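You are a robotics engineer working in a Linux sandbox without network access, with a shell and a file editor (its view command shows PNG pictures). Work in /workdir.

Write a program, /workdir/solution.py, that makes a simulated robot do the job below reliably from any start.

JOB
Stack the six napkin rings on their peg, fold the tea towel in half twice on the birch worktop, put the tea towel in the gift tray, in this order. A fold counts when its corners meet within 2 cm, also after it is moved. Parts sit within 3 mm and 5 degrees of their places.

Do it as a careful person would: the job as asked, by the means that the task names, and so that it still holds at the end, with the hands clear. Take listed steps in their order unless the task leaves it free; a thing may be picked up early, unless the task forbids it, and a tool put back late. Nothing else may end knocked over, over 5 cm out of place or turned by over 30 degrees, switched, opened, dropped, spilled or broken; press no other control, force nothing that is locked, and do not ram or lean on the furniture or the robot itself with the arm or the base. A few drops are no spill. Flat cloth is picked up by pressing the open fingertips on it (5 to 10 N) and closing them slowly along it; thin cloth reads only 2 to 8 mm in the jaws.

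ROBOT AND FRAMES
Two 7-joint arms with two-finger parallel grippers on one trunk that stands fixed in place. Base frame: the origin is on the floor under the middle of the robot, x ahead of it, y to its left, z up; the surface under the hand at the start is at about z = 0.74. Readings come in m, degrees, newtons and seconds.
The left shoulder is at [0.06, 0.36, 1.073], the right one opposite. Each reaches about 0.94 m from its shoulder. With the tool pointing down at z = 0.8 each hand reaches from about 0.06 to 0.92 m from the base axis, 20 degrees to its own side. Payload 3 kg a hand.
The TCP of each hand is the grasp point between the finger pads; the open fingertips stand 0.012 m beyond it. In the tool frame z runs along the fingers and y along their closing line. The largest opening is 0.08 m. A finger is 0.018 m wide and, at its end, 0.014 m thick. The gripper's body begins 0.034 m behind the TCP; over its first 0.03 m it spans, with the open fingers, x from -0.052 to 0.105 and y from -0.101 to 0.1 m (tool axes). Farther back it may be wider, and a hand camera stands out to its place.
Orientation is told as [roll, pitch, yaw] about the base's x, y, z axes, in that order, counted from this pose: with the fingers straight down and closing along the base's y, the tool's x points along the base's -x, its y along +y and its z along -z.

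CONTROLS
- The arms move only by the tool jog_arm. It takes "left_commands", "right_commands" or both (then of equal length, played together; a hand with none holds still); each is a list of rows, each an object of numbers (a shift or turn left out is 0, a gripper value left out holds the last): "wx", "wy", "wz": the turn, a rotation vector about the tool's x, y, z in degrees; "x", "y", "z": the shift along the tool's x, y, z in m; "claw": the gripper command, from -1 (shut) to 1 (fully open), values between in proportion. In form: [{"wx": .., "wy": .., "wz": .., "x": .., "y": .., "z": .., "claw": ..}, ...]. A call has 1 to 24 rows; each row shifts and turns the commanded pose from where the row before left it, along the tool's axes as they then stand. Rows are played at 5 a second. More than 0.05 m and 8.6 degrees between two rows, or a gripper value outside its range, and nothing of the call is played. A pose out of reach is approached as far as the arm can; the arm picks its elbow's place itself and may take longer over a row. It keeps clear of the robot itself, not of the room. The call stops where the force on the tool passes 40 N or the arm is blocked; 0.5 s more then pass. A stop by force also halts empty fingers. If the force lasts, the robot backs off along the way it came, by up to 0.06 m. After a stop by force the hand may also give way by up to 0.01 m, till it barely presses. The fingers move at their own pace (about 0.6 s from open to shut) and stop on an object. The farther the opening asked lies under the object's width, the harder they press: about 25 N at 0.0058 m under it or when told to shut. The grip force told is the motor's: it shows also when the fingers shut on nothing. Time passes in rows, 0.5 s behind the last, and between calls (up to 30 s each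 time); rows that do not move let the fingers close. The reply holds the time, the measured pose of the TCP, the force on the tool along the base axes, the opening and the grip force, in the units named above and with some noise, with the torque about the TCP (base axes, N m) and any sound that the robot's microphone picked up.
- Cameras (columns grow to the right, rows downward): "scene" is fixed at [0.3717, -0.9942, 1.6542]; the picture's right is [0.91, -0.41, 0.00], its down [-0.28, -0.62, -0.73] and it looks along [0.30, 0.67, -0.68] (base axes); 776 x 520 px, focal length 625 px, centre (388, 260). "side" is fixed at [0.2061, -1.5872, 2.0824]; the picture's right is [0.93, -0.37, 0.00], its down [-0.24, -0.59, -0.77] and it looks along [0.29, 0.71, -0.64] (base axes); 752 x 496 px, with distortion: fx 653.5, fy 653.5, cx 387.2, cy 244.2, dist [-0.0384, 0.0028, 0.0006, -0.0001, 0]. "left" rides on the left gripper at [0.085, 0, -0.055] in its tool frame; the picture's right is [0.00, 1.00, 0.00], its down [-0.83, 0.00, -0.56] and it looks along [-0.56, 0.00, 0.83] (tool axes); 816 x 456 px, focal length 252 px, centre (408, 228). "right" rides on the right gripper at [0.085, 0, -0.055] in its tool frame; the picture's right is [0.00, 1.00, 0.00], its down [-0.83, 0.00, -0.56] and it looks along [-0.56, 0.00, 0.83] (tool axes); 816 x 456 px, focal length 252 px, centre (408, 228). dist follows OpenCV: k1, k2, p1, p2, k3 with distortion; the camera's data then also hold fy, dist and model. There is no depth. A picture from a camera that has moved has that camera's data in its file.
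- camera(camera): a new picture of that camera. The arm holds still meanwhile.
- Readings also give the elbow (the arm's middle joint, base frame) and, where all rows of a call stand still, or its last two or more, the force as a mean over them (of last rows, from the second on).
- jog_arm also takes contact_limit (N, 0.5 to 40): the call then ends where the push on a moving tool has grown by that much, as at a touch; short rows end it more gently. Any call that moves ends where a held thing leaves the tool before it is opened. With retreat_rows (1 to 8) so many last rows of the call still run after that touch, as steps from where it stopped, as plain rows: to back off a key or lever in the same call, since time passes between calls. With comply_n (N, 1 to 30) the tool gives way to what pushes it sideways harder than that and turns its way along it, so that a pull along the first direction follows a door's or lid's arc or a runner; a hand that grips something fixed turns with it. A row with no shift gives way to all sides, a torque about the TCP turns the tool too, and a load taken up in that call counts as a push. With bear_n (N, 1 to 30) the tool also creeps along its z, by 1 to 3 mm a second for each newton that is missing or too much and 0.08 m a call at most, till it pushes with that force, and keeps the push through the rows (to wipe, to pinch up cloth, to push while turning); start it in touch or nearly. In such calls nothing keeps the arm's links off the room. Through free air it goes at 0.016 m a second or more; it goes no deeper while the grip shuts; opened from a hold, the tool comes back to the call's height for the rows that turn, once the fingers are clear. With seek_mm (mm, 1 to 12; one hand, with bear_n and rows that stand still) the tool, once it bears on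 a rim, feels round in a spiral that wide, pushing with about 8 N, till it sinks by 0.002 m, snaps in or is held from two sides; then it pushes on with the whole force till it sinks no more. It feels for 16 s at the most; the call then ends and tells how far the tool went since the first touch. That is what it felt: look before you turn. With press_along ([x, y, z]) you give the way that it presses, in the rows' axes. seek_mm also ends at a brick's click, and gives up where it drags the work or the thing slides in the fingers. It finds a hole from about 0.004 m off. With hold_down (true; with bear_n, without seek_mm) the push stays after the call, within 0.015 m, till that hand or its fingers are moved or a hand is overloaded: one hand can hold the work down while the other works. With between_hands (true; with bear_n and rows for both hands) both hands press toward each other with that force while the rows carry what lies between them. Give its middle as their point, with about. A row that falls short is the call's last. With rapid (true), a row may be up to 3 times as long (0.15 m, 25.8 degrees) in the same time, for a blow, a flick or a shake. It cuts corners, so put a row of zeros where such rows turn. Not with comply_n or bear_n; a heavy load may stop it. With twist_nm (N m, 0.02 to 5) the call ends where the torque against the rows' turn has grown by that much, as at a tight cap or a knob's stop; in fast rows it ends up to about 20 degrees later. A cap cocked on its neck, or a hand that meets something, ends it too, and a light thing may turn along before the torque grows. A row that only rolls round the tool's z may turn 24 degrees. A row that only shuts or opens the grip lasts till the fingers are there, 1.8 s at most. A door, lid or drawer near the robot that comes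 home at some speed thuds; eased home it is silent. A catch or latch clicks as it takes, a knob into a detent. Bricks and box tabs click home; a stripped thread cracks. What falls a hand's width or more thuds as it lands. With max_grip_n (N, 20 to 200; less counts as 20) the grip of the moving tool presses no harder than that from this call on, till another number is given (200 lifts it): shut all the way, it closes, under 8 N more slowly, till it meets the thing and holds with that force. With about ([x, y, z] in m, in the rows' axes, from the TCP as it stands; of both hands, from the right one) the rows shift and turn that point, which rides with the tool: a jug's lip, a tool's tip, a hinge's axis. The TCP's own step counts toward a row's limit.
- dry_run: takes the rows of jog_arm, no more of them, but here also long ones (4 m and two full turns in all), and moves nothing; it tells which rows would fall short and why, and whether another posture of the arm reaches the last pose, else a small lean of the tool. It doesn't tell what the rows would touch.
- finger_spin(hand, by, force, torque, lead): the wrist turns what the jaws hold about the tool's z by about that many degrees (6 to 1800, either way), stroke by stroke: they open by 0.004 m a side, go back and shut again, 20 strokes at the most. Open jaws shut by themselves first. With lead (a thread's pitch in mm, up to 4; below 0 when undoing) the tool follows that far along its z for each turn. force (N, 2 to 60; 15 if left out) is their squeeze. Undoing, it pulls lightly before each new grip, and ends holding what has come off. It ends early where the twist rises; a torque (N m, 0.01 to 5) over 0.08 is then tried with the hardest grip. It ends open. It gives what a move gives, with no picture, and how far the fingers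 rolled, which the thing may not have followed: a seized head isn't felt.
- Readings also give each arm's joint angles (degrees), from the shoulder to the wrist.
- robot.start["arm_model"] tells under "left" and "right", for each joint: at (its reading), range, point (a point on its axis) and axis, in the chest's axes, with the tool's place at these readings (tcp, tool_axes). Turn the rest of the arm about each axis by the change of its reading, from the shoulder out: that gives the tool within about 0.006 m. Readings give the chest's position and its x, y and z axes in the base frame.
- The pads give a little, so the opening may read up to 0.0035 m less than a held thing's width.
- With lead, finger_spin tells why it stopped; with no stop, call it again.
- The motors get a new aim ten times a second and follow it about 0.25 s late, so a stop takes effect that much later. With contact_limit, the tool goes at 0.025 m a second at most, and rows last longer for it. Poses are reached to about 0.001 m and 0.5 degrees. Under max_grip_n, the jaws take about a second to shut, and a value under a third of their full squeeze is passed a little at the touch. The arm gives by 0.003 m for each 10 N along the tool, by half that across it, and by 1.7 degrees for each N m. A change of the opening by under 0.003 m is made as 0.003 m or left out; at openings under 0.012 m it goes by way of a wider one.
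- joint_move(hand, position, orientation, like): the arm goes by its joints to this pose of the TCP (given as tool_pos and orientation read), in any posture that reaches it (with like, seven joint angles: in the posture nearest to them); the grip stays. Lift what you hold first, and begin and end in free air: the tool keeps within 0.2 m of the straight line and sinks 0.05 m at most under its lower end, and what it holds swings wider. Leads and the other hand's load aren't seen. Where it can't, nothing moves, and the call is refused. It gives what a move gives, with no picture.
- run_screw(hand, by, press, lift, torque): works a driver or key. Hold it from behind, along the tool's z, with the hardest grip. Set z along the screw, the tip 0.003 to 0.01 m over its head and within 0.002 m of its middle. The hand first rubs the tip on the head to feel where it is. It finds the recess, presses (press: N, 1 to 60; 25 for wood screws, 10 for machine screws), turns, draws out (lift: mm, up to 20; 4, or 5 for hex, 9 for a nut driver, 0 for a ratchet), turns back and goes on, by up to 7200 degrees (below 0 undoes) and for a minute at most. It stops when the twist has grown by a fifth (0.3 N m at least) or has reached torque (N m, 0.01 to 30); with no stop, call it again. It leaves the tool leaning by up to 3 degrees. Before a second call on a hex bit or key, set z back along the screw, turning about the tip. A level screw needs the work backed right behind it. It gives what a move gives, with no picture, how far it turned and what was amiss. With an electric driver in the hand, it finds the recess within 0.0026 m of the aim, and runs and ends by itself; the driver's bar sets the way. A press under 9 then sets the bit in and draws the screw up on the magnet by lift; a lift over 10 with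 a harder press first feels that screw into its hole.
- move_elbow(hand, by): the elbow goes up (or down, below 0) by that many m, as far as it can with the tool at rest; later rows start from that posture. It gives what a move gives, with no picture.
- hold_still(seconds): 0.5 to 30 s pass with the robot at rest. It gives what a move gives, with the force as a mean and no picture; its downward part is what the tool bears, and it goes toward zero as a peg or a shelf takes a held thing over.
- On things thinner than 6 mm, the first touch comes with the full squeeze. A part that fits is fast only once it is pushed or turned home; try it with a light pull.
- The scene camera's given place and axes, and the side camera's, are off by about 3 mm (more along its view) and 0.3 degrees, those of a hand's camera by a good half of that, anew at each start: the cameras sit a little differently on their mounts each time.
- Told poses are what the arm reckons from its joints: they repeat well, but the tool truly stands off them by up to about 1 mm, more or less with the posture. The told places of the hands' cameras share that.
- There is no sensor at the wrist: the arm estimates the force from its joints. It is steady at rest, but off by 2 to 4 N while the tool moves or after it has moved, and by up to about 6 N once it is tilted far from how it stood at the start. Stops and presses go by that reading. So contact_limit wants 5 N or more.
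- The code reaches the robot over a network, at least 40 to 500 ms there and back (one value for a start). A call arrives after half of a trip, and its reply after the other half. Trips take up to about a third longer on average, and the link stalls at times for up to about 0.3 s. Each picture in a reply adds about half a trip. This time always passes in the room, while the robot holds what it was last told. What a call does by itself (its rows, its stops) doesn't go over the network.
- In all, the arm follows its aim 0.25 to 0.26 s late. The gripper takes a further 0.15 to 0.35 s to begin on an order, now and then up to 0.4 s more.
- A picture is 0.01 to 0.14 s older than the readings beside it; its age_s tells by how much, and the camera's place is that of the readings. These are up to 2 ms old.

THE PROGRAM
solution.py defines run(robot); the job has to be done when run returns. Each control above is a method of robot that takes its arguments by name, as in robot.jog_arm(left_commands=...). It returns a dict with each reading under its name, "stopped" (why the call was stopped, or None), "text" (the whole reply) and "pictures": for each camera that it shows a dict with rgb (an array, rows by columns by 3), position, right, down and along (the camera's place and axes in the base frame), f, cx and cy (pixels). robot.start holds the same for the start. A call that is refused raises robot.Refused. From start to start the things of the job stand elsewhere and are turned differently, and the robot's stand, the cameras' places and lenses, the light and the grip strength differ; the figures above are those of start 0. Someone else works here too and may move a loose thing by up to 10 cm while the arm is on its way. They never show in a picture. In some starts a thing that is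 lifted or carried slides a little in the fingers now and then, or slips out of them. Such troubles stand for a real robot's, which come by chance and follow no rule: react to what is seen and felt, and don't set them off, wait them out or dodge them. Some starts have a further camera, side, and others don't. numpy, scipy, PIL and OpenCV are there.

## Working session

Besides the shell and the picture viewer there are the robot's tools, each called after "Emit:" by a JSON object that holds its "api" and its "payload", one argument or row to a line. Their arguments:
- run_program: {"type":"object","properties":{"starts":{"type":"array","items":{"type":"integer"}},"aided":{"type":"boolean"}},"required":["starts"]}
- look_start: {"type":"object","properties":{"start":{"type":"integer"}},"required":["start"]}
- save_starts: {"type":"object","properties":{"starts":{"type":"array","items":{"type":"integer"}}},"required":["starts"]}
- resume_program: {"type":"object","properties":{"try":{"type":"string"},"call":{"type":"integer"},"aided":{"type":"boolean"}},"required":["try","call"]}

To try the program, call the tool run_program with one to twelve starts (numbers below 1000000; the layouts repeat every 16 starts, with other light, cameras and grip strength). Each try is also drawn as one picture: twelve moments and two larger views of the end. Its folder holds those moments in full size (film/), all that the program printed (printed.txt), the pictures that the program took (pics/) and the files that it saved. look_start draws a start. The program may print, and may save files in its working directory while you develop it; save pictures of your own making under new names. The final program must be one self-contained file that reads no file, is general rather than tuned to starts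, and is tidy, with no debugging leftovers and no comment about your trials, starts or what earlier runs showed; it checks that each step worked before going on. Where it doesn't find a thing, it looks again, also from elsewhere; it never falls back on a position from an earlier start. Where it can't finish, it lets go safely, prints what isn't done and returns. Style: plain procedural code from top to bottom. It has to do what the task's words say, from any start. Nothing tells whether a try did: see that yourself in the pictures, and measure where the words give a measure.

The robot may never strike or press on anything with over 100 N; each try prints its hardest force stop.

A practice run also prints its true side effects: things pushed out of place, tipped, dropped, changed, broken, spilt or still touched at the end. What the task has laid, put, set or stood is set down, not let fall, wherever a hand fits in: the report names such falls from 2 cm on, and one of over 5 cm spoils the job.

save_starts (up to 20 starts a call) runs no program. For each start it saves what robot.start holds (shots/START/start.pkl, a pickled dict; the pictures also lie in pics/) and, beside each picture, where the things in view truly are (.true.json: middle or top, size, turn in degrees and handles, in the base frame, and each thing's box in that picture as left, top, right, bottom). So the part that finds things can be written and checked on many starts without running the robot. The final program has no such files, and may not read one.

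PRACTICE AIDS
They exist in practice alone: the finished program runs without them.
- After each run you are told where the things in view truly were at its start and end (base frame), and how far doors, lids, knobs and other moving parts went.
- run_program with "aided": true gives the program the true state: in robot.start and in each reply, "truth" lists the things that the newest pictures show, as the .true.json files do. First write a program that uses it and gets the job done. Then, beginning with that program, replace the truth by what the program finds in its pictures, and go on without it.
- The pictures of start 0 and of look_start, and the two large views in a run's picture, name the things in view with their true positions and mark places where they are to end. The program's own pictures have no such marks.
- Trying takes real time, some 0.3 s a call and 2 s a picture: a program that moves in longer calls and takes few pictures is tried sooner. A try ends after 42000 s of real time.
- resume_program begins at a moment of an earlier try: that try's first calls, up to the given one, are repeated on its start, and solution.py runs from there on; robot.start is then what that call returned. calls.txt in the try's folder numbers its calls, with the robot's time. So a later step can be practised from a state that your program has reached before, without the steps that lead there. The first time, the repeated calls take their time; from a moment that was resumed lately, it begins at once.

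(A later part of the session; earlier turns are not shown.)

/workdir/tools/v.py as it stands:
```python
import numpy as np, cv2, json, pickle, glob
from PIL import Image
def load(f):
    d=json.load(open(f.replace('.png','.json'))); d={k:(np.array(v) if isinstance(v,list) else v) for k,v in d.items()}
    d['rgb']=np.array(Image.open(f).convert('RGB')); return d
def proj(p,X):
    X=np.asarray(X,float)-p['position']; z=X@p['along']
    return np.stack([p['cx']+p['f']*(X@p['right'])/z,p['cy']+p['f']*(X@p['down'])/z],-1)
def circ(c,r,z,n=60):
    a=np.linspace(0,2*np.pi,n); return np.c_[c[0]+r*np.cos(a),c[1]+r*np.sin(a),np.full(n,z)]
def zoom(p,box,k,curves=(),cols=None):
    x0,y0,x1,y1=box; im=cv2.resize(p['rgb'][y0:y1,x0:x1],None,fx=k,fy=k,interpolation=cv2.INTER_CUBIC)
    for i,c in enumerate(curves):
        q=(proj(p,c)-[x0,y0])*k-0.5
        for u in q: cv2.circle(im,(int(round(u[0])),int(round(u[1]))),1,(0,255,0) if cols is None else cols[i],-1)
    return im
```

View /workdir/view/a.png

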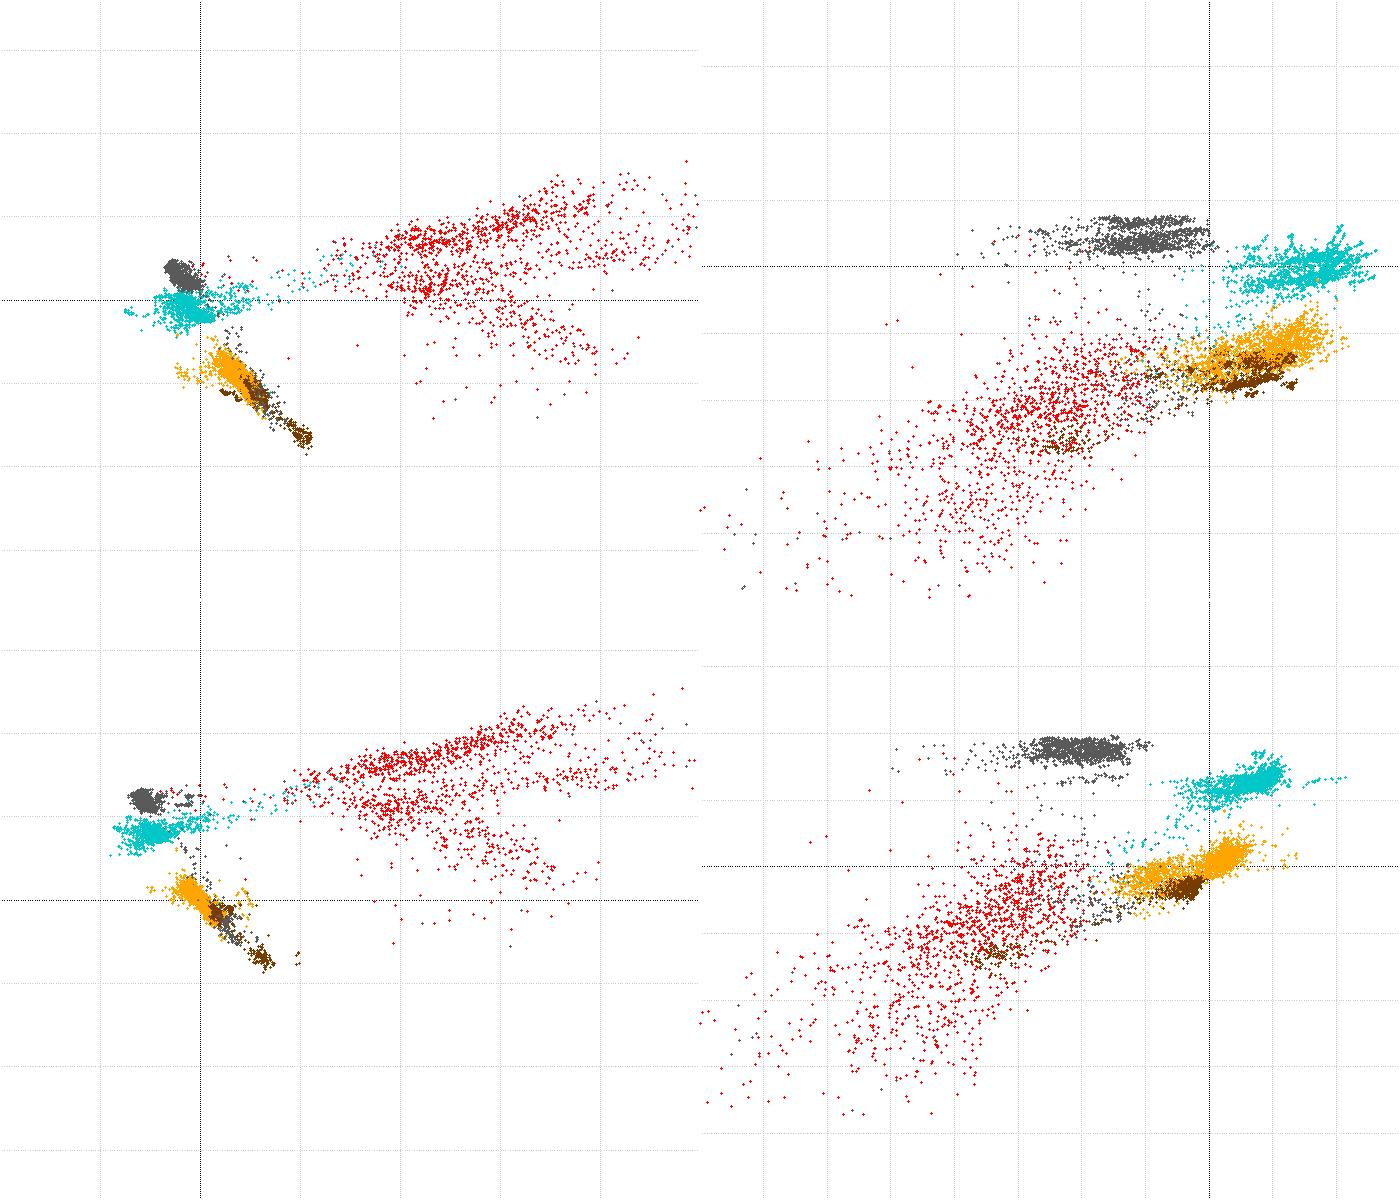

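```bash
mkdir -p /workdir/src; cd /workdir; cat > src/a_head.py <<'E'
"""Stack six napkin rings on their peg, fold the tea towel in half twice, lay it in the gift tray.

Lengths are in metres, angles in degrees, places in the robot's base frame.
"""
import cv2
import numpy as np
from scipy import ndimage
from scipy.spatial.transform import Rotation

# ---------------------------------------------------------------- the things and the robot

TOP = 0.74                      # height of the worktop
BOARD_TOP = TOP + 0.009
RING_COUNT = 6
RING_RADIUS, RING_HEIGHT = 0.023, 0.018
PEG_HEIGHT, FOOT_RADIUS, FOOT_HEIGHT, SHAFT_RADIUS = 0.139, 0.038, 0.016, 0.0167
TOWEL_SIZE = np.array([0.336, 0.46])
TRAY_SIZE = np.array([0.30, 0.25])
TRAY_HEIGHT = 0.025

# Turned bodies as circles: radius, height, and +1 on the outside or -1 in the bore.
RING = np.array([[0.022, -0.009, 1], [0.023, 0.0, 1], [0.022, 0.009, 1],
                 [0.0187, -0.009, -1], [0.0187, 0.009, -1]])
PEG = np.array([[FOOT_RADIUS, 0.0, 1], [FOOT_RADIUS, FOOT_HEIGHT - 0.002, 1]]
               + [[SHAFT_RADIUS, h, 1] for h in np.linspace(0.024, 0.120, 17)]
               + [[0.0160, 0.126, 1], [0.0140, 0.132, 1], [0.0110, 0.136, 1], [0.0060, 0.1385, 1]])

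UP = np.array([0.0, 0.0, 1.0])
FINGERS_DOWN = np.diag([-1.0, 1.0, -1.0])
PALM_ROW = 425                  # below this row a hand camera sees its own palm


class GiveUp(Exception):
    """The job cannot be finished."""


# ---------------------------------------------------------------- geometry

def unit(vector):
    return vector / np.linalg.norm(vector, axis=-1, keepdims=True)


def turn2(angle):
    c, s = np.cos(np.radians(angle)), np.sin(np.radians(angle))
    return np.array([[c, -s], [s, c]])


def tool_axes(roll=0.0, pitch=0.0, yaw=0.0):
    return Rotation.from_euler('xyz', [roll, pitch, yaw], degrees=True).as_matrix() @ FINGERS_DOWN


def swing(source, target):
    """The shortest turn that takes one direction into another."""
    normal = np.cross(source, target)
    angle = np.arctan2(np.linalg.norm(normal), source @ target)
    return Rotation.from_rotvec(normal / max(np.linalg.norm(normal), 1e-12) * angle).as_matrix()


def angle_between(a, b):
    return np.degrees(np.arccos(np.clip(a @ b, -1.0, 1.0)))


def with_height(points, z):
    points = np.asarray(points, float)[..., :2]
    return np.concatenate([points, np.full(points.shape[:-1] + (1,), z)], axis=-1)


E
cat > src/b_vision.py <<'E'
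# ---------------------------------------------------------------- pictures

def colour_maps(log_rgb, reference):
    """Redness, paleness (bluer than the reference) and lightness, all zero for the reference."""
    r, g, b = np.moveaxis(log_rgb - reference, -1, 0)
    return (r - g) + 0.7 * (b - g), (b - g) - 0.7 * (r - g), g


def make_view(picture):
    """A hand camera's picture with colour maps that are balanced on the birch of the worktop."""
    view = dict(picture)
    log_rgb = np.log(cv2.GaussianBlur(picture['rgb'].astype(np.float32), (0, 0), 0.8) + 8.0)
    palm = np.median(log_rgb[-8:, 200:-200].reshape(-1, 3), axis=0)
    coarse = log_rgb[:PALM_ROW:4, ::4].reshape(-1, 3)
    red, pale, light = colour_maps(coarse, palm)
    birch = (np.abs(red + 0.07) < 0.1) & (pale < -0.16) & (light > -0.3)
    reference = np.median(coarse[birch], axis=0) if birch.sum() > 100 else palm + [0.25, 0.16, -0.06]
    view['red'], view['pale'], view['light'] = colour_maps(log_rgb, reference.astype(np.float32))
    return view


def project(view, points):
    """Pixel places of points; those behind the camera land far outside the picture."""
    rays = np.asarray(points, float) - view['position']
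    depth = np.maximum(rays @ view['along'], 1e-4)
    x, y = rays @ view['right'] / depth, rays @ view['down'] / depth
    if 'dist' in view:
        k1, k2, p1, p2, k3 = view['dist']
        r2 = np.minimum(x * x + y * y, 4.0)
        radial = 1 + r2 * (k1 + r2 * (k2 + r2 * k3))
        x, y = (x * radial + 2 * p1 * x * y + p2 * (r2 + 2 * x * x),
                y * radial + 2 * p2 * x * y + p1 * (r2 + 2 * y * y))
    return np.stack([view['cx'] + view['f'] * x, view['cy'] + view.get('fy', view['f']) * y], axis=-1) - 0.5


def sample(image, pixels):
    return ndimage.map_coordinates(image, [pixels[..., 1], pixels[..., 0]], order=1, mode='nearest')


def in_sight(view, pixels):
    """Which pixels lie in the picture and are not hidden by the camera's own hand."""
    u, v = pixels[..., 0], pixels[..., 1]
    aside = np.abs(u - view['cx'])
    pad = 2600 * view['opening'] / 2
    finger = (v > 288) & (aside > pad - 18 + 0.4 * np.maximum(v - 365, 0)) & (aside < pad + 48 + 1.1 * (v - 288))
    return (u > 2) & (u < view['rgb'].shape[1] - 3) & (v > 2) & (v < PALM_ROW) & ~finger


def plane_grid(low, high, step, z):
    xs, ys = np.arange(low[0], high[0], step), np.arange(low[1], high[1], step)
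    return with_height(np.stack(np.meshgrid(xs, ys, indexing='ij'), axis=-1), z)


def top_view(view, grid, *names):
    """The named maps at the places of a grid, and which places the camera sees."""
    pixels = project(view, grid)
    return [sample(view[name], pixels) for name in names] + [in_sight(view, pixels)]


# ---------------------------------------------------------------- fitting turned bodies

def outline(view, centre, axis, circles):
    """Points on a turned body's outline as seen in a view, and points just off the body beside them."""
    frame = swing(UP, axis)
    eye = (view['position'] - centre) @ frame
    angles = np.radians(np.arange(0, 360, 6))
    spokes = np.stack([np.cos(angles), np.sin(angles)], axis=-1)
    points, beside = [], []
    for radius, height, side in circles:
        others = circles[circles[:, 2] == side]
        stretch = (others[:, 1] - eye[2]) / (height - eye[2])
        crossing = eye[:2] + stretch[:, None, None] * (radius * spokes - eye[:2])
        margin = side * (np.linalg.norm(crossing, axis=-1) - others[:, :1])
        free = spokes[(margin > -1e-6).all(axis=0)]
        points.append(with_height(radius * free, height))
        beside.append(np.stack([with_height(free * side, 0.0), with_height(free[:, ::-1] * [-1, 1], 0.0)], axis=1))
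    return np.concatenate(points) @ frame.T, np.concatenate(beside) @ frame.T


def outline_pixels(view, centre, offsets, directions):
    """Pixel places of outline points and the outward normals there."""
    pixels = project(view, centre + offsets)
    outward, along = (project(view, centre + offsets + 1e-4 * directions[:, k]) - pixels for k in (0, 1))
    normals = unit(along[:, ::-1] * [-1, 1] + 1e-12)
    return pixels, normals * np.sign((normals * outward).sum(axis=1, keepdims=True))


def ring_edge(view, inner, outer):
    return np.maximum(np.minimum(sample(view['red'], inner), 0.5) - np.minimum(sample(view['red'], outer), 0.5), 0) / 0.15


def peg_edge(view, inner, outer):
    light = sample(view['light'], inner) - sample(view['light'], outer)
    pale = sample(view['pale'], inner) - sample(view['pale'], outer)
    return np.hypot(light, 2.0 * np.minimum(pale, 0)) / 0.1


def fit_body(views, circles, edge, centre, axis, slack, tilt_slack, reach, lowest=-1.0):
    """Fit a turned body's outline to the edges in some views.

    The fit starts from centre and axis and is held to them within slack (per axis) and tilt_slack;
    reach is how far off the start may be. Returns centre, axis and the share of the outline found.
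    """
    start, start_axis = np.array(centre, float), np.array(axis, float)
    centre, axis, swell = start.copy(), start_axis.copy(), 0.0
    hold = 1.0 / np.array([*slack, *np.radians([tilt_slack] * 2), 0.5])
    found = 0.0
    for shrink in (1.0, 1.0, 0.7, 0.7, 0.5, 0.35, 0.25, 0.2, 0.15, 0.1, 0.1):
        frame = swing(UP, axis)
        rows, gaps, hits = [np.diag(hold)], [hold * [*(start - centre), *(start_axis @ frame[:, :2]), -swell]], []
        for view in views:
            offsets, directions = outline(view, centre, axis, circles)
            pixels, normals = outline_pixels(view, centre, offsets, directions)
            usable = in_sight(view, pixels) & (offsets @ axis > lowest)
            if usable.sum() < 10:
                continue
            offsets, pixels, normals = offsets[usable], pixels[usable], normals[usable]
            spread = max(1.2, shrink * reach * view['f'] / ((centre - view['position']) @ view['along']))
            steps = np.linspace(-2.5, 2.5, 51) * spread
            line = pixels[:, None] + (swell + steps)[None, :, None] * normals[:, None]
            strength = edge(view, line - normals[:, None], line + normals[:, None])
            best = np.argmax(strength * np.exp(-0.5 * (steps / (1.5 * spread)) ** 2), axis=1)
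            gap, sure = steps[best], np.minimum(strength[np.arange(len(best)), best], 1.0)
            moves = [np.broadcast_to(e, offsets.shape) for e in np.eye(3)]
            moves += [np.cross(np.cross(axis, frame[:, k]), offsets) for k in (0, 1)]
            slopes = [((project(view, centre + offsets + 1e-4 * m) - pixels) * normals).sum(axis=1) / 1e-4 for m in moves]
            weight = 0.5 * sure / np.sqrt(spread * (1 + (gap / (0.6 * spread)) ** 2))
            rows.append(np.stack(slopes + [np.ones(len(gap))], axis=1) * weight[:, None])
            gaps.append(gap * weight)
            hits.append((sure > 0.5) & (np.abs(gap) < 1.5))
        if not hits:
            return centre, axis, 0.0
        step = np.linalg.lstsq(np.concatenate(rows), np.concatenate(gaps), rcond=None)[0]
        centre, axis, swell = centre + step[:3], unit(axis + frame[:, :2] @ step[3:5]), swell + step[5]
        found = np.concatenate(hits).mean()
    return centre, axis, found


# ---------------------------------------------------------------- finding rings and peg

def peaks(score, grid, spacing, floor, count):
    """The places of the highest local peaks of a score."""
    is_peak = (score == ndimage.maximum_filter(score, spacing)) & (score > floor)
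    order = np.argsort(-score[is_peak])[:count]
    return grid[is_peak][order]


def fit_lying_ring(views, place, axes):
    """The best fit of a ring near a place on the worktop, tried from several first tilts."""
    fits = [fit_body(views, RING, ring_edge, with_height(place, TOP + 0.017), axis, (0.02, 0.02, 0.002), 25, 0.003)
            for axis in axes]
    return max(fits, key=lambda fit: fit[2])


def find_rings(view, low, high):
    """Centre, axis and quality of every ring that lies between two corners."""
    step = 0.002
    grid = plane_grid(low, high, step, TOP + 0.018)
    red, seen = top_view(view, grid, 'red')
    red = np.clip(red / 0.45, 0, 1) * seen
    radius = np.hypot(*np.mgrid[-19:20, -19:20]) * step
    band, around = (radius > 0.016) & (radius < 0.025), (radius > 0.031) & (radius < 0.038)
    score = cv2.filter2D(red, -1, band / band.sum() - 0.7 * around / around.sum())
    tilts = [UP] + [unit(np.array([x, y, 2.7])) for x, y in ((1, 0), (-1, 0), (0, 1), (0, -1))]
    rings = []
    for place in peaks(score, grid, 15, 0.3, 14):
        ring = fit_lying_ring([view], place, tilts)
        if ring[2] > 0.55 and all(np.linalg.norm(ring[0] - other[0]) > 0.03 for other in rings):
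            rings.append(ring)
    return rings


def find_peg(view, low, high, stacked=0):
    """Places between two corners at which the peg's outline matches the picture, the best first."""
    grid = plane_grid(low, high, 0.003, BOARD_TOP)
    toward = unit(view['position'][:2] - grid[..., :2])
    across = toward[..., ::-1] * [-1, 1]
    spots = [(FOOT_RADIUS, 0.0, a) for a in (-60, -30, 0, 30, 60)] + [(FOOT_RADIUS, 0.012, a) for a in (-120, -90, 90, 120)]
    spots += [(SHAFT_RADIUS, h, a) for h in (0.07, 0.085, 0.1, 0.112, 0.124) for a in (-90, 90)
              if h > FOOT_HEIGHT + stacked * RING_HEIGHT] + [(0.0125, 0.134, a) for a in (140, 180, 220)]
    score = np.zeros(grid.shape[:2])
    for radius, height, angle in spots:
        spoke = with_height(np.cos(np.radians(angle)) * toward + np.sin(np.radians(angle)) * across, 0.0)
        inner, outer = (project(view, grid + (radius + d) * spoke + height * UP) for d in (-0.003, 0.003))
        wooden = (sample(view['pale'], inner) < 0.12) & (sample(view['red'], inner) < 0.2)
        score += np.minimum(peg_edge(view, inner, outer) / 1.5, 1.0) * wooden * in_sight(view, inner)
    return peaks(score / len(spots), grid, 9, 0.3, 4)


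def fit_peg(views, foot, axis, stacked, reach):
    """Foot, axis and quality of the peg with some rings already on it."""
    bare = (PEG[:, 0] == FOOT_RADIUS) | (PEG[:, 1] > FOOT_HEIGHT + stacked * RING_HEIGHT)
    return fit_body(views, PEG[bare], peg_edge, foot, axis, (0.02, 0.02, 0.0015), 1.5, reach)


E
cat > tools/t_ring.py <<'E'
import sys,time; sys.path.insert(0,'tools')
exec(open('src/a_head.py').read()); exec(open('src/b_vision.py').read())
import v as V, json
from PIL import Image
def draw(view,c,a,circ,k=4,half=45):
    o,d=outline(view,c,a,circ); px=project(view,c+o); m=px.mean(0)
    M=np.array([[k,0,half*k-k*m[0]],[0,k,half*k-k*m[1]]])
    im=cv2.warpAffine(view['rgb'],M,(2*half*k,2*half*k),flags=cv2.INTER_CUBIC)
    for u in px: cv2.circle(im,tuple(int(round(x)) for x in M@[*u,1]),1,(0,255,0),-1)
    return im
def sheet(ims,cols,out):
    h,w=ims[0].shape[:2]; M=np.zeros((h*((len(ims)+cols-1)//cols),w*cols,3),np.uint8)
    for i,im in enumerate(ims): M[i//cols*h:i//cols*h+h,i%cols*w:i%cols*w+w]=im
    Image.fromarray(M).save(out)
if __name__=='__main__':
  ims=[];pims=[]
  for s in range(32):
    p=V.load(f'shots/{s}/pics/000_left.png'); p['opening']=.08; th=json.load(open(f'shots/{s}/pics/000_left.true.json'))['things']
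    t0=time.time(); view=make_view(p); R=find_rings(view,(.25,.05),(.8,.65)); t1=time.time()
    T=[t for t in th if t['name']=='napkin ring']; out=[]
    for c,a,q in R:
        t=min(T,key=lambda t:np.linalg.norm(c-t['centre'])); e=(c-t['centre'])*1000
        out.append(f"({e[0]:.0f},{e[1]:.0f},{e[2]:.0f} {angle_between(a,UP):.0f}/{t['tilt']} q{q:.2f})")
        if s<8: ims.append(draw(view,c,a,RING,3,32))
    P=[fit_peg([view],f,UP,0,.003) for f in find_peg(view,(.3,.1),(.8,.6))]; t2=time.time()
    pt=[t for t in th if t['name']=='wooden peg']
    print(s,len(R),'/',len(T),' '.join(out),f'{t1-t0:.1f}s')
    if pt: print('    peg',[(np.round((f+a*.0695-pt[0]['centre'])*1000).astype(int).tolist(),round(angle_between(a,UP),1),round(q,2)) for f,a,q in P[:3]],pt[0]['tilt'],f'{t2-t1:.1f}s')
    if P and s<16: pims.append(draw(view,*P[0][:2],PEG,3,60))
  sheet(ims,8,'view/a.png'); sheet(pims,4,'view/b.png')
E
python3 tools/t_ring.py
```

```text
0 6 / 6 (-2,0,3 23/15 q0.96) (-0,1,-1 10/1 q0.99) (1,1,-1 9/2 q0.99) (-2,0,0 21/24 q1.00) (1,0,-1 10/0 q0.97) (0,1,0 16/20 q0.83) 0.9s
    peg [([-1, 1, 0], np.float64(0.7), np.float64(0.99)), ([-307, 13, 0], np.float64(0.3), np.float64(0.56)), ([-343, -152, 0], np.float64(1.2), np.float64(0.43))] 0 0.3s
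1 2 / 6 (-2,3,1 48/19 q0.97) (-2,1,1 60/20 q0.92) 0.2s
    peg [([-1, 0, 1], np.float64(0.5), np.float64(1.0)), ([-16, 19, 0], np.float64(0.3), np.float64(0.33)), ([-42, 18, 0], np.float64(0.2), np.float64(0.14))] 0 0.3s
2 3 / 6 (-5,-1,2 34/15 q0.93) (-5,0,-1 15/0 q0.99) (-5,-2,1 12/16 q0.97) 0.6s
    peg [([-5, -2, 0], np.float64(0.1), np.float64(1.0)), ([15, 51, -1], np.float64(0.2), np.float64(0.36)), ([75, 9, 0], np.float64(0.8), np.float64(0.43))] 1 0.3s
3 6 / 6 (3,-1,0 26/23 q0.90) (4,-0,-2 13/3 q0.94) (3,-1,-1 11/0 q0.97) (2,-1,-1 34/1 q0.97) (3,-2,-1 28/0 q0.99) (2,-1,-1 16/0 q0.98) 0.4s
    peg [([3, -1, -1], np.float64(0.9), np.float64(0.99)), ([-60, 10, -1], np.float64(0.9), np.float64(0.51)), ([-197, 146, -1], np.float64(0.3), np.float64(0.2))] 1 0.3s
4 6 / 6 (-0,3,-1 8/0 q0.98) (-1,3,-1 9/0 q0.97) (0,2,-0 11/0 q0.97) (-2,1,-0 10/1 q0.99) (-2,-0,3 22/14 q0.93) (-1,0,2 16/14 q0.99) 0.5s
    peg [([0, 1, -1], np.float64(1.1), np.float64(0.98)), ([-308, 8, -1], np.float64(0.0), np.float64(0.32)), ([-312, -6, -1], np.float64(0.0), np.float64(0.17))] 1 0.3s
5 5 / 6 (-1,3,3 26/16 q0.98) (0,1,-1 17/0 q0.95) (-1,0,-1 13/0 q0.95) (-1,1,0 26/19 q0.86) (-2,1,-1 30/0 q0.92) 0.7s
    peg [([0, 1, 1], np.float64(0.4), np.float64(0.96)), ([-43, 10, 1], np.float64(0.2), np.float64(0.37)), ([5, -35, 1], np.float64(0.6), np.float64(0.48))] 0 0.4s
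6 6 / 6 (2,1,-1 8/1 q0.96) (1,2,-1 17/0 q0.97) (2,1,-1 26/0 q0.96) (2,0,-1 11/0 q0.96) (1,1,-1 23/0 q0.99) (1,1,1 18/18 q0.93) 0.6s
    peg [([1, 1, 0], np.float64(0.6), np.float64(0.99)), ([29, -33, 0], np.float64(0.5), np.float64(0.69)), ([0, -26, 1], np.float64(1.5), np.float64(0.54))] 0 0.5s
7 4 / 6 (1,2,1 28/20 q0.99) (0,1,-0 15/0 q0.98) (-0,0,-1 16/0 q0.96) (1,-0,0 20/20 q0.97) 0.6s
    peg [([2, 0, -1], np.float64(0.7), np.float64(0.99)), ([2, 0, -1], np.float64(0.7), np.float64(0.99)), ([2, 0, -1], np.float64(0.7), np.float64(0.99))] 0 0.5s
8 6 / 6 (1,1,2 24/17 q0.95) (2,1,-1 11/0 q0.99) (2,-0,-1 9/0 q0.95) (1,-1,-1 13/0 q1.00) (0,-0,0 34/25 q1.00) (1,-0,-1 22/21 q0.98) 0.7s
    peg [([2, 1, 0], np.float64(1.8), np.float64(0.99)), ([23, -2, 0], np.float64(1.5), np.float64(0.68)), ([-148, 95, 0], np.float64(0.2), np.float64(0.35))] 1 0.3s
9 6 / 6 (-0,-0,3 22/15 q0.92) (0,-0,3 33/14 q1.00) (2,0,-1 13/0 q0.96) (1,-0,-1 21/0 q0.98) (0,-1,1 25/19 q0.97) (0,-1,1 15/16 q0.93) 0.5s
    peg [([0, -1, 0], np.float64(0.4), np.float64(1.0)), ([-301, 3, 0], np.float64(0.0), np.float64(0.43)), ([-300, 27, 0], np.float64(0.0), np.float64(0.45))] 0 0.2s
10 4 / 6 (-1,1,-1 15/0 q0.98) (-1,-1,-1 8/0 q0.96) (-1,1,-0 23/0 q0.97) (-3,0,3 18/15 q0.95) 0.3s
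    peg [([-1, 0, 1], np.float64(1.0), np.float64(0.96)), ([-59, 15, 1], np.float64(0.7), np.float64(0.38)), ([-226, 76, 1], np.float64(0.2), np.float64(0.09))] 0 0.3s
11 4 / 6 (3,2,2 28/18 q0.93) (2,3,-1 17/0 q0.98) (2,-0,0 29/21 q0.98) (2,1,-0 27/19 q1.00) 0.4s
    peg [([3, 1, -2], np.float64(1.3), np.float64(1.0)), ([-218, 97, -2], np.float64(0.1), np.float64(0.42)), ([-45, 21, -1], np.float64(0.9), np.float64(0.51))] 2 0.3s
12 6 / 6 (1,1,1 22/20 q0.94) (1,1,2 21/17 q0.95) (3,2,-1 12/1 q0.96) (-2,1,2 21/15 q0.92) (3,3,-1 10/0 q0.98) (3,2,-1 12/0 q0.99) 0.8s
13 6 / 6 (-0,2,-1 14/1 q1.00) (-0,2,-1 11/0 q0.99) (-1,1,-1 16/0 q0.97) (-1,0,-1 28/0 q0.99) (1,0,-2 6/2 q0.93) (-1,1,1 14/18 q0.83) 0.9s
    peg [([-1, 1, 1], np.float64(0.8), np.float64(0.99)), ([-310, 18, 1], np.float64(0.0), np.float64(0.35)), ([-304, -30, 0], np.float64(0.0), np.float64(0.32))] 0 0.2s
14 6 / 6 (4,2,-1 15/0 q0.98) (5,1,-1 12/0 q0.94) (5,2,-1 12/0 q0.95) (3,0,2 30/16 q1.00) (4,-0,2 23/18 q0.95) (6,3,-2 14/3 q0.95) 0.5s
    peg [([4, 2, 0], np.float64(0.7), np.float64(1.0)), ([-287, 28, 1], np.float64(1.5), np.float64(0.51)), ([-285, 8, 1], np.float64(1.0), np.float64(0.45))] 0 0.2s
15 5 / 6 (4,-0,2 26/16 q0.99) (5,-0,-1 30/1 q0.97) (4,-2,-1 36/1 q0.98) (4,-1,-2 42/3 q0.87) (4,-1,1 20/17 q0.93) 0.5s
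    peg [([5, -1, 0], np.float64(1.4), np.float64(0.99)), ([-24, 2, -1], np.float64(1.7), np.float64(0.63)), ([-44, 11, 0], np.float64(0.4), np.float64(0.46))] 1 0.3s
16 6 / 6 (2,1,-1 12/2 q0.95) (2,2,-1 17/1 q0.98) (1,1,3 41/15 q1.00) (2,0,-1 31/0 q0.96) (1,1,0 38/24 q1.00) (1,0,-0 21/20 q0.89) 0.5s
    peg [([0, 1, 0], np.float64(0.2), np.float64(0.99)), ([-259, 78, 0], np.float64(0.6), np.float64(0.45)), ([5, -30, 1], np.float64(0.7), np.float64(0.5))] 0 0.3s
17 4 / 6 (2,-3,-1 26/0 q0.98) (2,-1,-1 12/0 q1.00) (1,-1,1 27/19 q0.94) (2,-4,1 24/20 q0.92) 0.4s
    peg [([2, -2, 0], np.float64(0.8), np.float64(0.9)), ([7, -24, 1], np.float64(0.5), np.float64(0.46)), ([-47, -20, 1], np.float64(0.6), np.float64(0.5))] 0 0.4s
18 5 / 6 (2,1,-1 28/0 q0.96) (0,2,0 25/24 q0.95) (0,2,1 20/16 q0.97) (-0,1,2 15/15 q0.91) (169,51,2 57/15 q0.57) 0.8s
    peg [([1, 0, -1], np.float64(0.7), np.float64(0.94)), ([-22, 14, -1], np.float64(0.1), np.float64(0.34)), ([-32, 52, -1], np.float64(0.6), np.float64(0.58))] 1 0.3s
19 6 / 6 (0,-0,0 27/23 q0.88) (-1,-0,-1 30/1 q0.98) (2,-0,-2 8/3 q0.97) (0,-2,-1 11/0 q0.99) (1,0,-1 9/0 q0.98) (-0,-1,-0 22/0 q0.99) 0.4s
    peg [([0, -1, -1], np.float64(1.0), np.float64(0.91)), ([-265, 52, -2], np.float64(0.0), np.float64(0.25)), ([-263, 11, -2], np.float64(0.0), np.float64(0.26))] 1 0.2s
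20 6 / 6 (2,2,-1 10/0 q0.97) (1,2,-1 10/0 q0.97) (2,0,-1 46/0 q1.00) (1,1,-1 12/1 q1.00) (0,-2,3 16/14 q1.00) (1,-1,2 15/14 q1.00) 0.5s
    peg [([4, 0, 0], np.float64(1.8), np.float64(1.0)), ([-305, -18, -1], np.float64(0.0), np.float64(0.45)), ([-306, -35, -1], np.float64(0.0), np.float64(0.37))] 1 0.2s
21 4 / 6 (0,4,3 51/16 q0.98) (1,3,-0 16/0 q0.98) (1,4,-0 27/19 q0.88) (1,2,-1 18/0 q0.93) 0.3s
    peg [([2, 2, 1], np.float64(0.6), np.float64(0.98)), ([-44, 11, 0], np.float64(0.2), np.float64(0.31)), ([-29, 16, 1], np.float64(0.8), np.float64(0.38))] 0 0.3s
22 6 / 6 (3,-1,-1 11/1 q0.97) (3,-0,-1 10/0 q0.99) (3,-0,-1 13/0 q0.97) (3,-1,-1 31/0 q0.99) (4,-1,-1 17/0 q0.99) (2,-2,1 16/18 q0.90) 0.8s
    peg [([2, -1, 0], np.float64(0.7), np.float64(1.0)), ([-73, -18, 0], np.float64(1.3), np.float64(0.72)), ([-251, 115, 1], np.float64(0.4), np.float64(0.15))] 0 0.3s
23 2 / 6 (3,1,1 28/20 q0.98) (3,1,-0 20/20 q1.00) 0.4s
    peg [([3, 1, -2], np.float64(0.2), np.float64(1.0)), ([-38, 23, -2], np.float64(0.3), np.float64(0.34)), ([86, 45, -1], np.float64(0.3), np.float64(0.41))] 0 0.3s
24 6 / 6 (1,0,2 22/17 q0.91) (1,1,-1 9/0 q0.95) (0,1,-1 22/0 q0.95) (0,-1,-1 22/21 q1.00) (-0,1,-0 19/0 q0.96) (1,1,0 33/25 q0.92) 0.5s
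    peg [([1, 0, 0], np.float64(1.1), np.float64(0.97)), ([-212, 133, 0], np.float64(1.9), np.float64(0.3)), ([38, -21, 0], np.float64(1.9), np.float64(0.48))] 1 0.3s
25 5 / 6 (-1,-3,3 22/15 q0.96) (1,-1,-1 15/0 q0.94) (-0,-2,1 7/16 q0.87) (1,-1,-1 19/0 q0.89) (1,-2,1 22/19 q1.00) 0.4s
    peg [([0, -2, 0], np.float64(0.6), np.float64(0.98)), ([25, -26, 0], np.float64(1.3), np.float64(0.48)), ([-8, -26, 0], np.float64(1.1), np.float64(0.47))] 0 0.3s
26 5 / 6 (3,4,-1 12/0 q1.00) (2,0,-0 12/0 q1.00) (1,3,-0 8/0 q1.00) (0,-0,3 18/15 q0.93) (-1,1,-1 26/0 q1.00) 0.4s
    peg [([4, 2, 1], np.float64(0.7), np.float64(1.0)), ([7, -23, 1], np.float64(1.2), np.float64(0.47)), ([-59, 7, 1], np.float64(0.4), np.float64(0.31))] 0 0.4s
27 4 / 6 (2,0,2 24/18 q0.97) (1,1,-0 22/19 q1.00) (2,-0,0 26/21 q0.99) (2,1,-1 14/0 q0.97) 0.4s
    peg [([2, 0, -2], np.float64(1.4), np.float64(0.99)), ([-100, 137, -1], np.float64(0.5), np.float64(0.31)), ([-153, -73, -2], np.float64(1.8), np.float64(0.29))] 2 0.3s
28 6 / 6 (-2,1,2 42/17 q0.94) (-2,2,2 23/15 q0.96) (1,1,-1 8/0 q0.97) (-0,-1,-1 10/0 q0.88) (-3,1,1 28/20 q0.99) (-2,-1,-1 10/1 q0.99) 0.5s
    peg [([0, -1, 0], np.float64(0.2), np.float64(0.94)), ([36, -4, -1], np.float64(0.8), np.float64(0.67)), ([-319, 14, 0], np.float64(1.1), np.float64(0.35))] 1 0.3s
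29 4 / 6 (1,1,-1 12/1 q0.94) (2,1,-1 12/0 q0.98) (0,-0,1 17/18 q0.82) (1,-1,-2 23/2 q0.97) 0.4s
    peg [([1, 0, 0], np.float64(0.5), np.float64(1.0)), ([-51, -11, 1], np.float64(1.8), np.float64(0.47)), ([-22, -1, 0], np.float64(0.6), np.float64(0.46))] 0 0.3s
30 4 / 6 (-0,0,2 52/18 q0.95) (0,0,-1 35/0 q0.95) (0,0,-0 22/0 q0.97) (2,-0,-2 15/3 q0.95) 0.4s
    peg [([0, 0, 1], np.float64(0.4), np.float64(0.96)), ([-38, 20, 0], np.float64(1.1), np.float64(0.56)), ([0, -28, 1], np.float64(0.8), np.float64(0.55))] 0 0.3s
31 4 / 6 (3,2,2 52/16 q0.99) (2,1,-2 21/3 q0.87) (3,-0,1 16/17 q0.97) (3,3,-1 33/1 q0.94) 0.4s
    peg [([4, 1, 0], np.float64(1.0), np.float64(0.97)), ([-26, -11, -1], np.float64(0.5), np.float64(0.55)), ([-134, 83, -1], np.float64(0.2), np.float64(0.21))] 1 0.3s
```

View /workdir/view/a.png

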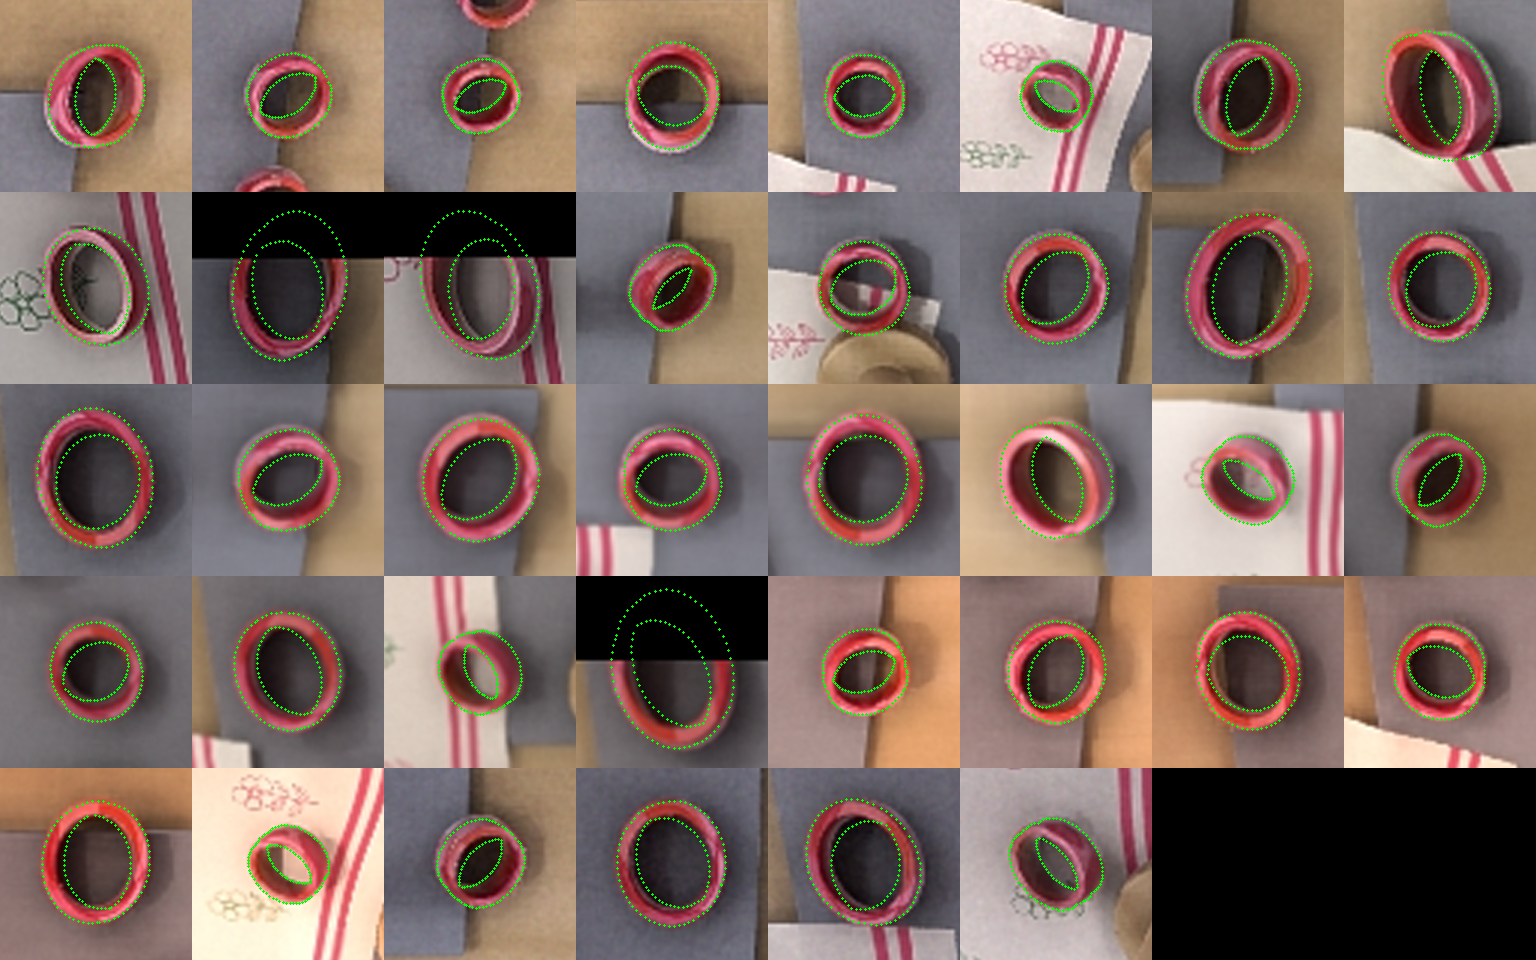

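View /workdir/view/b.png

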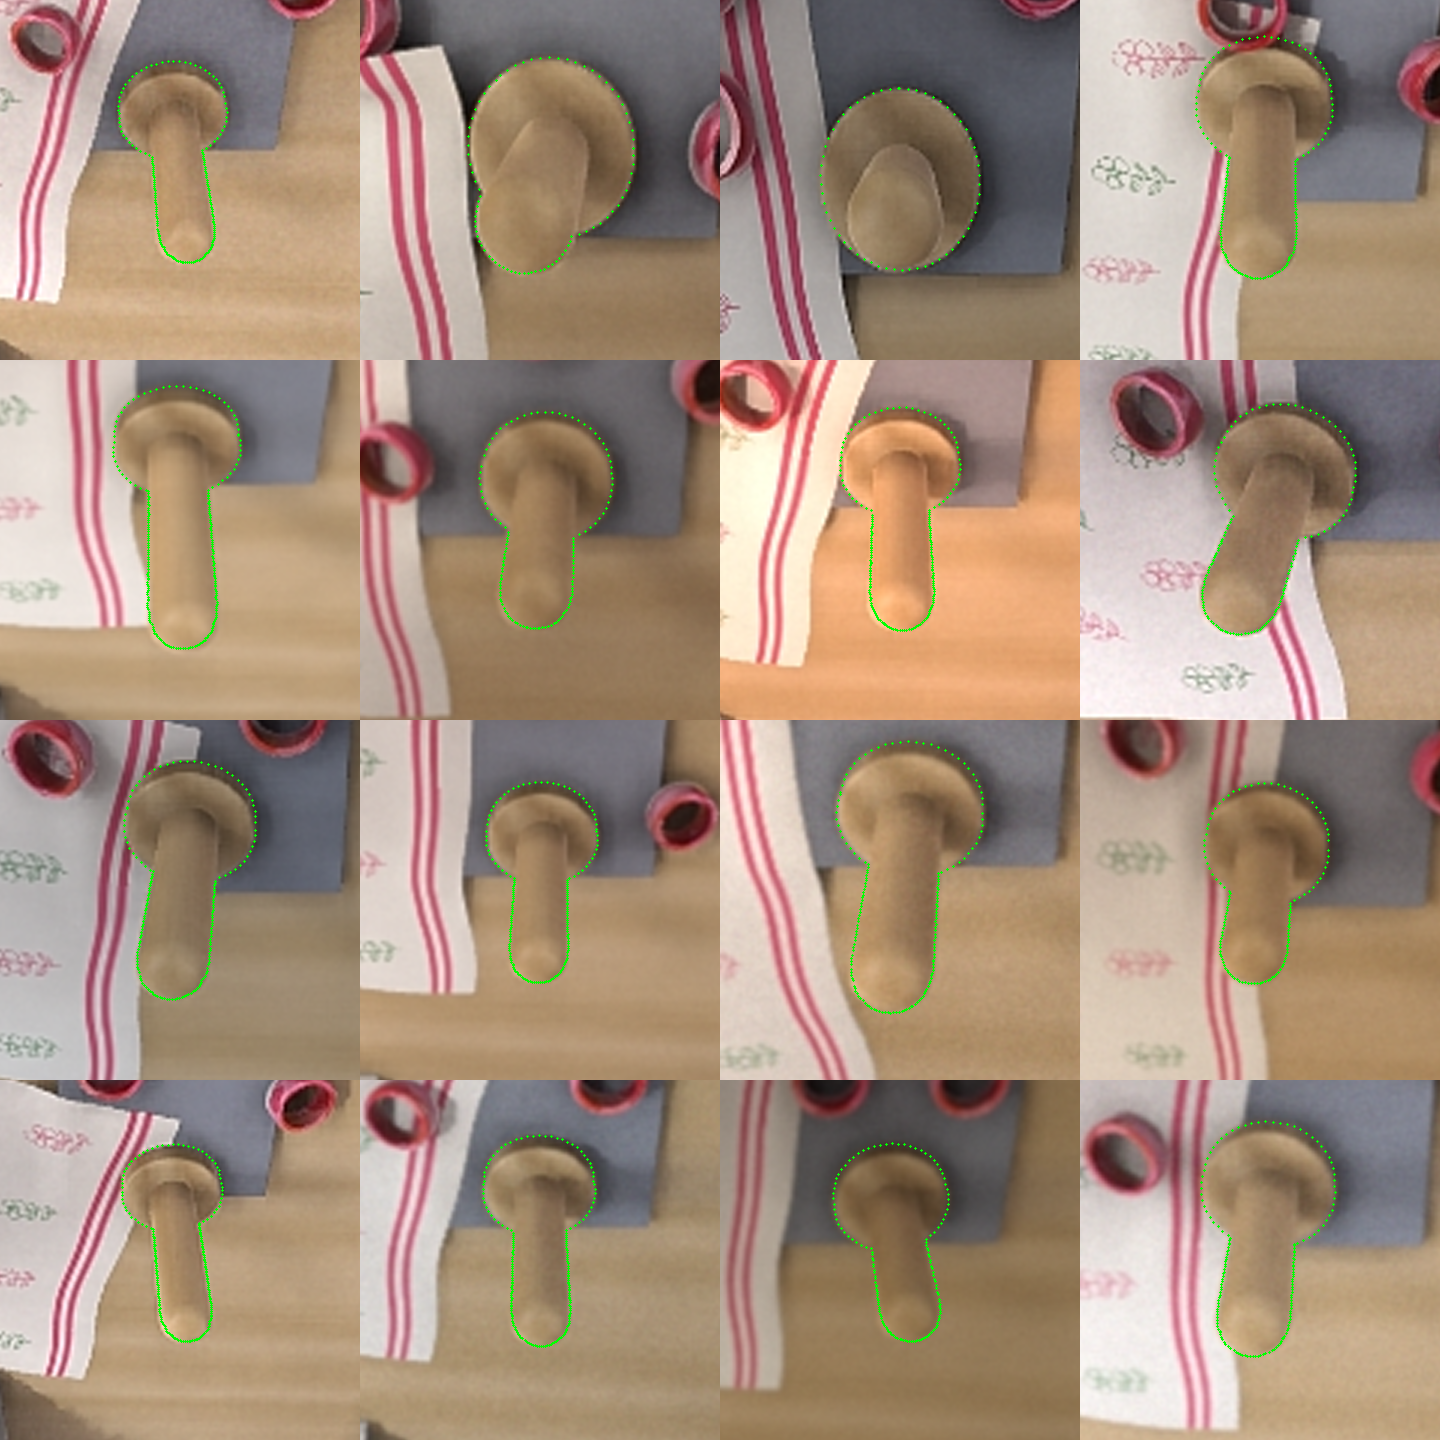

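```bash
cd /workdir; cat > tools/t2.py <<'E'
import sys; sys.path.insert(0,'tools')
from t_ring import *
ims=[]
for f,c,op in (('004',[.504,.313,.758],.08),('007',[.504,.313,.758],.08),('013',[.6705,.3553,.922],.045)):
    p=V.load(f'runs/002_start0/pics/{f}_left.png'); p['opening']=op; view=make_view(p)
    c1,a1,q=fit_body([view],RING,ring_edge,c,UP,(.02,.02,.003),0.01,.003)
    c2,a2,q2=fit_body([view],RING,ring_edge,c,UP,(.02,.02,.003),25,.003)
    print(f,(c1-c).round(4),q,(c2-c).round(4),a2.round(3),q2)
    k,h=(5,50) if f=='004' else (3.3,75.8)
    def dr(view,c,a):
        o,d=outline(view,c,a,RING); px=project(view,c+o); m=px.mean(0)
        M=np.array([[k,0,250-k*m[0]],[0,k,250-k*m[1]]])
        im=cv2.warpAffine(view['rgb'],M,(500,500),flags=cv2.INTER_CUBIC)
        for u in px: cv2.circle(im,tuple(int(round(x)) for x in M@[*u,1]),1,(0,255,0),-1)
        return im
    ims.append(dr(view,c1,UP))
    v2=dict(view); v2['rgb']=np.repeat((np.clip(view['red']/.8+.1,0,1)*255).astype(np.uint8)[...,None],3,2); ims.append(dr(v2,c1,UP))
    v2['rgb']=np.repeat((np.clip(view['light']/2+.9,0,1)*255).astype(np.uint8)[...,None],3,2); ims.append(dr(v2,c1,UP))
sheet(ims,3,'view/a.png')
E
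python3 tools/t2.py
```

```text
004 [-0.001  -0.0002  0.0002] 0.8813559322033898 [-0.0018  0.      0.0018] [0.063 0.023 0.998] 0.9230769230769231
007 [-0.0009 -0.     -0.0009] 0.8214285714285714 [-0.0015  0.     -0.0003] [0.025 0.008 1.   ] 0.8761061946902655
013 [-0.0012 -0.0002 -0.0012] 0.948051948051948 [-0.0017 -0.0001 -0.0008] [0.007 0.002 1.   ] 0.948051948051948
```

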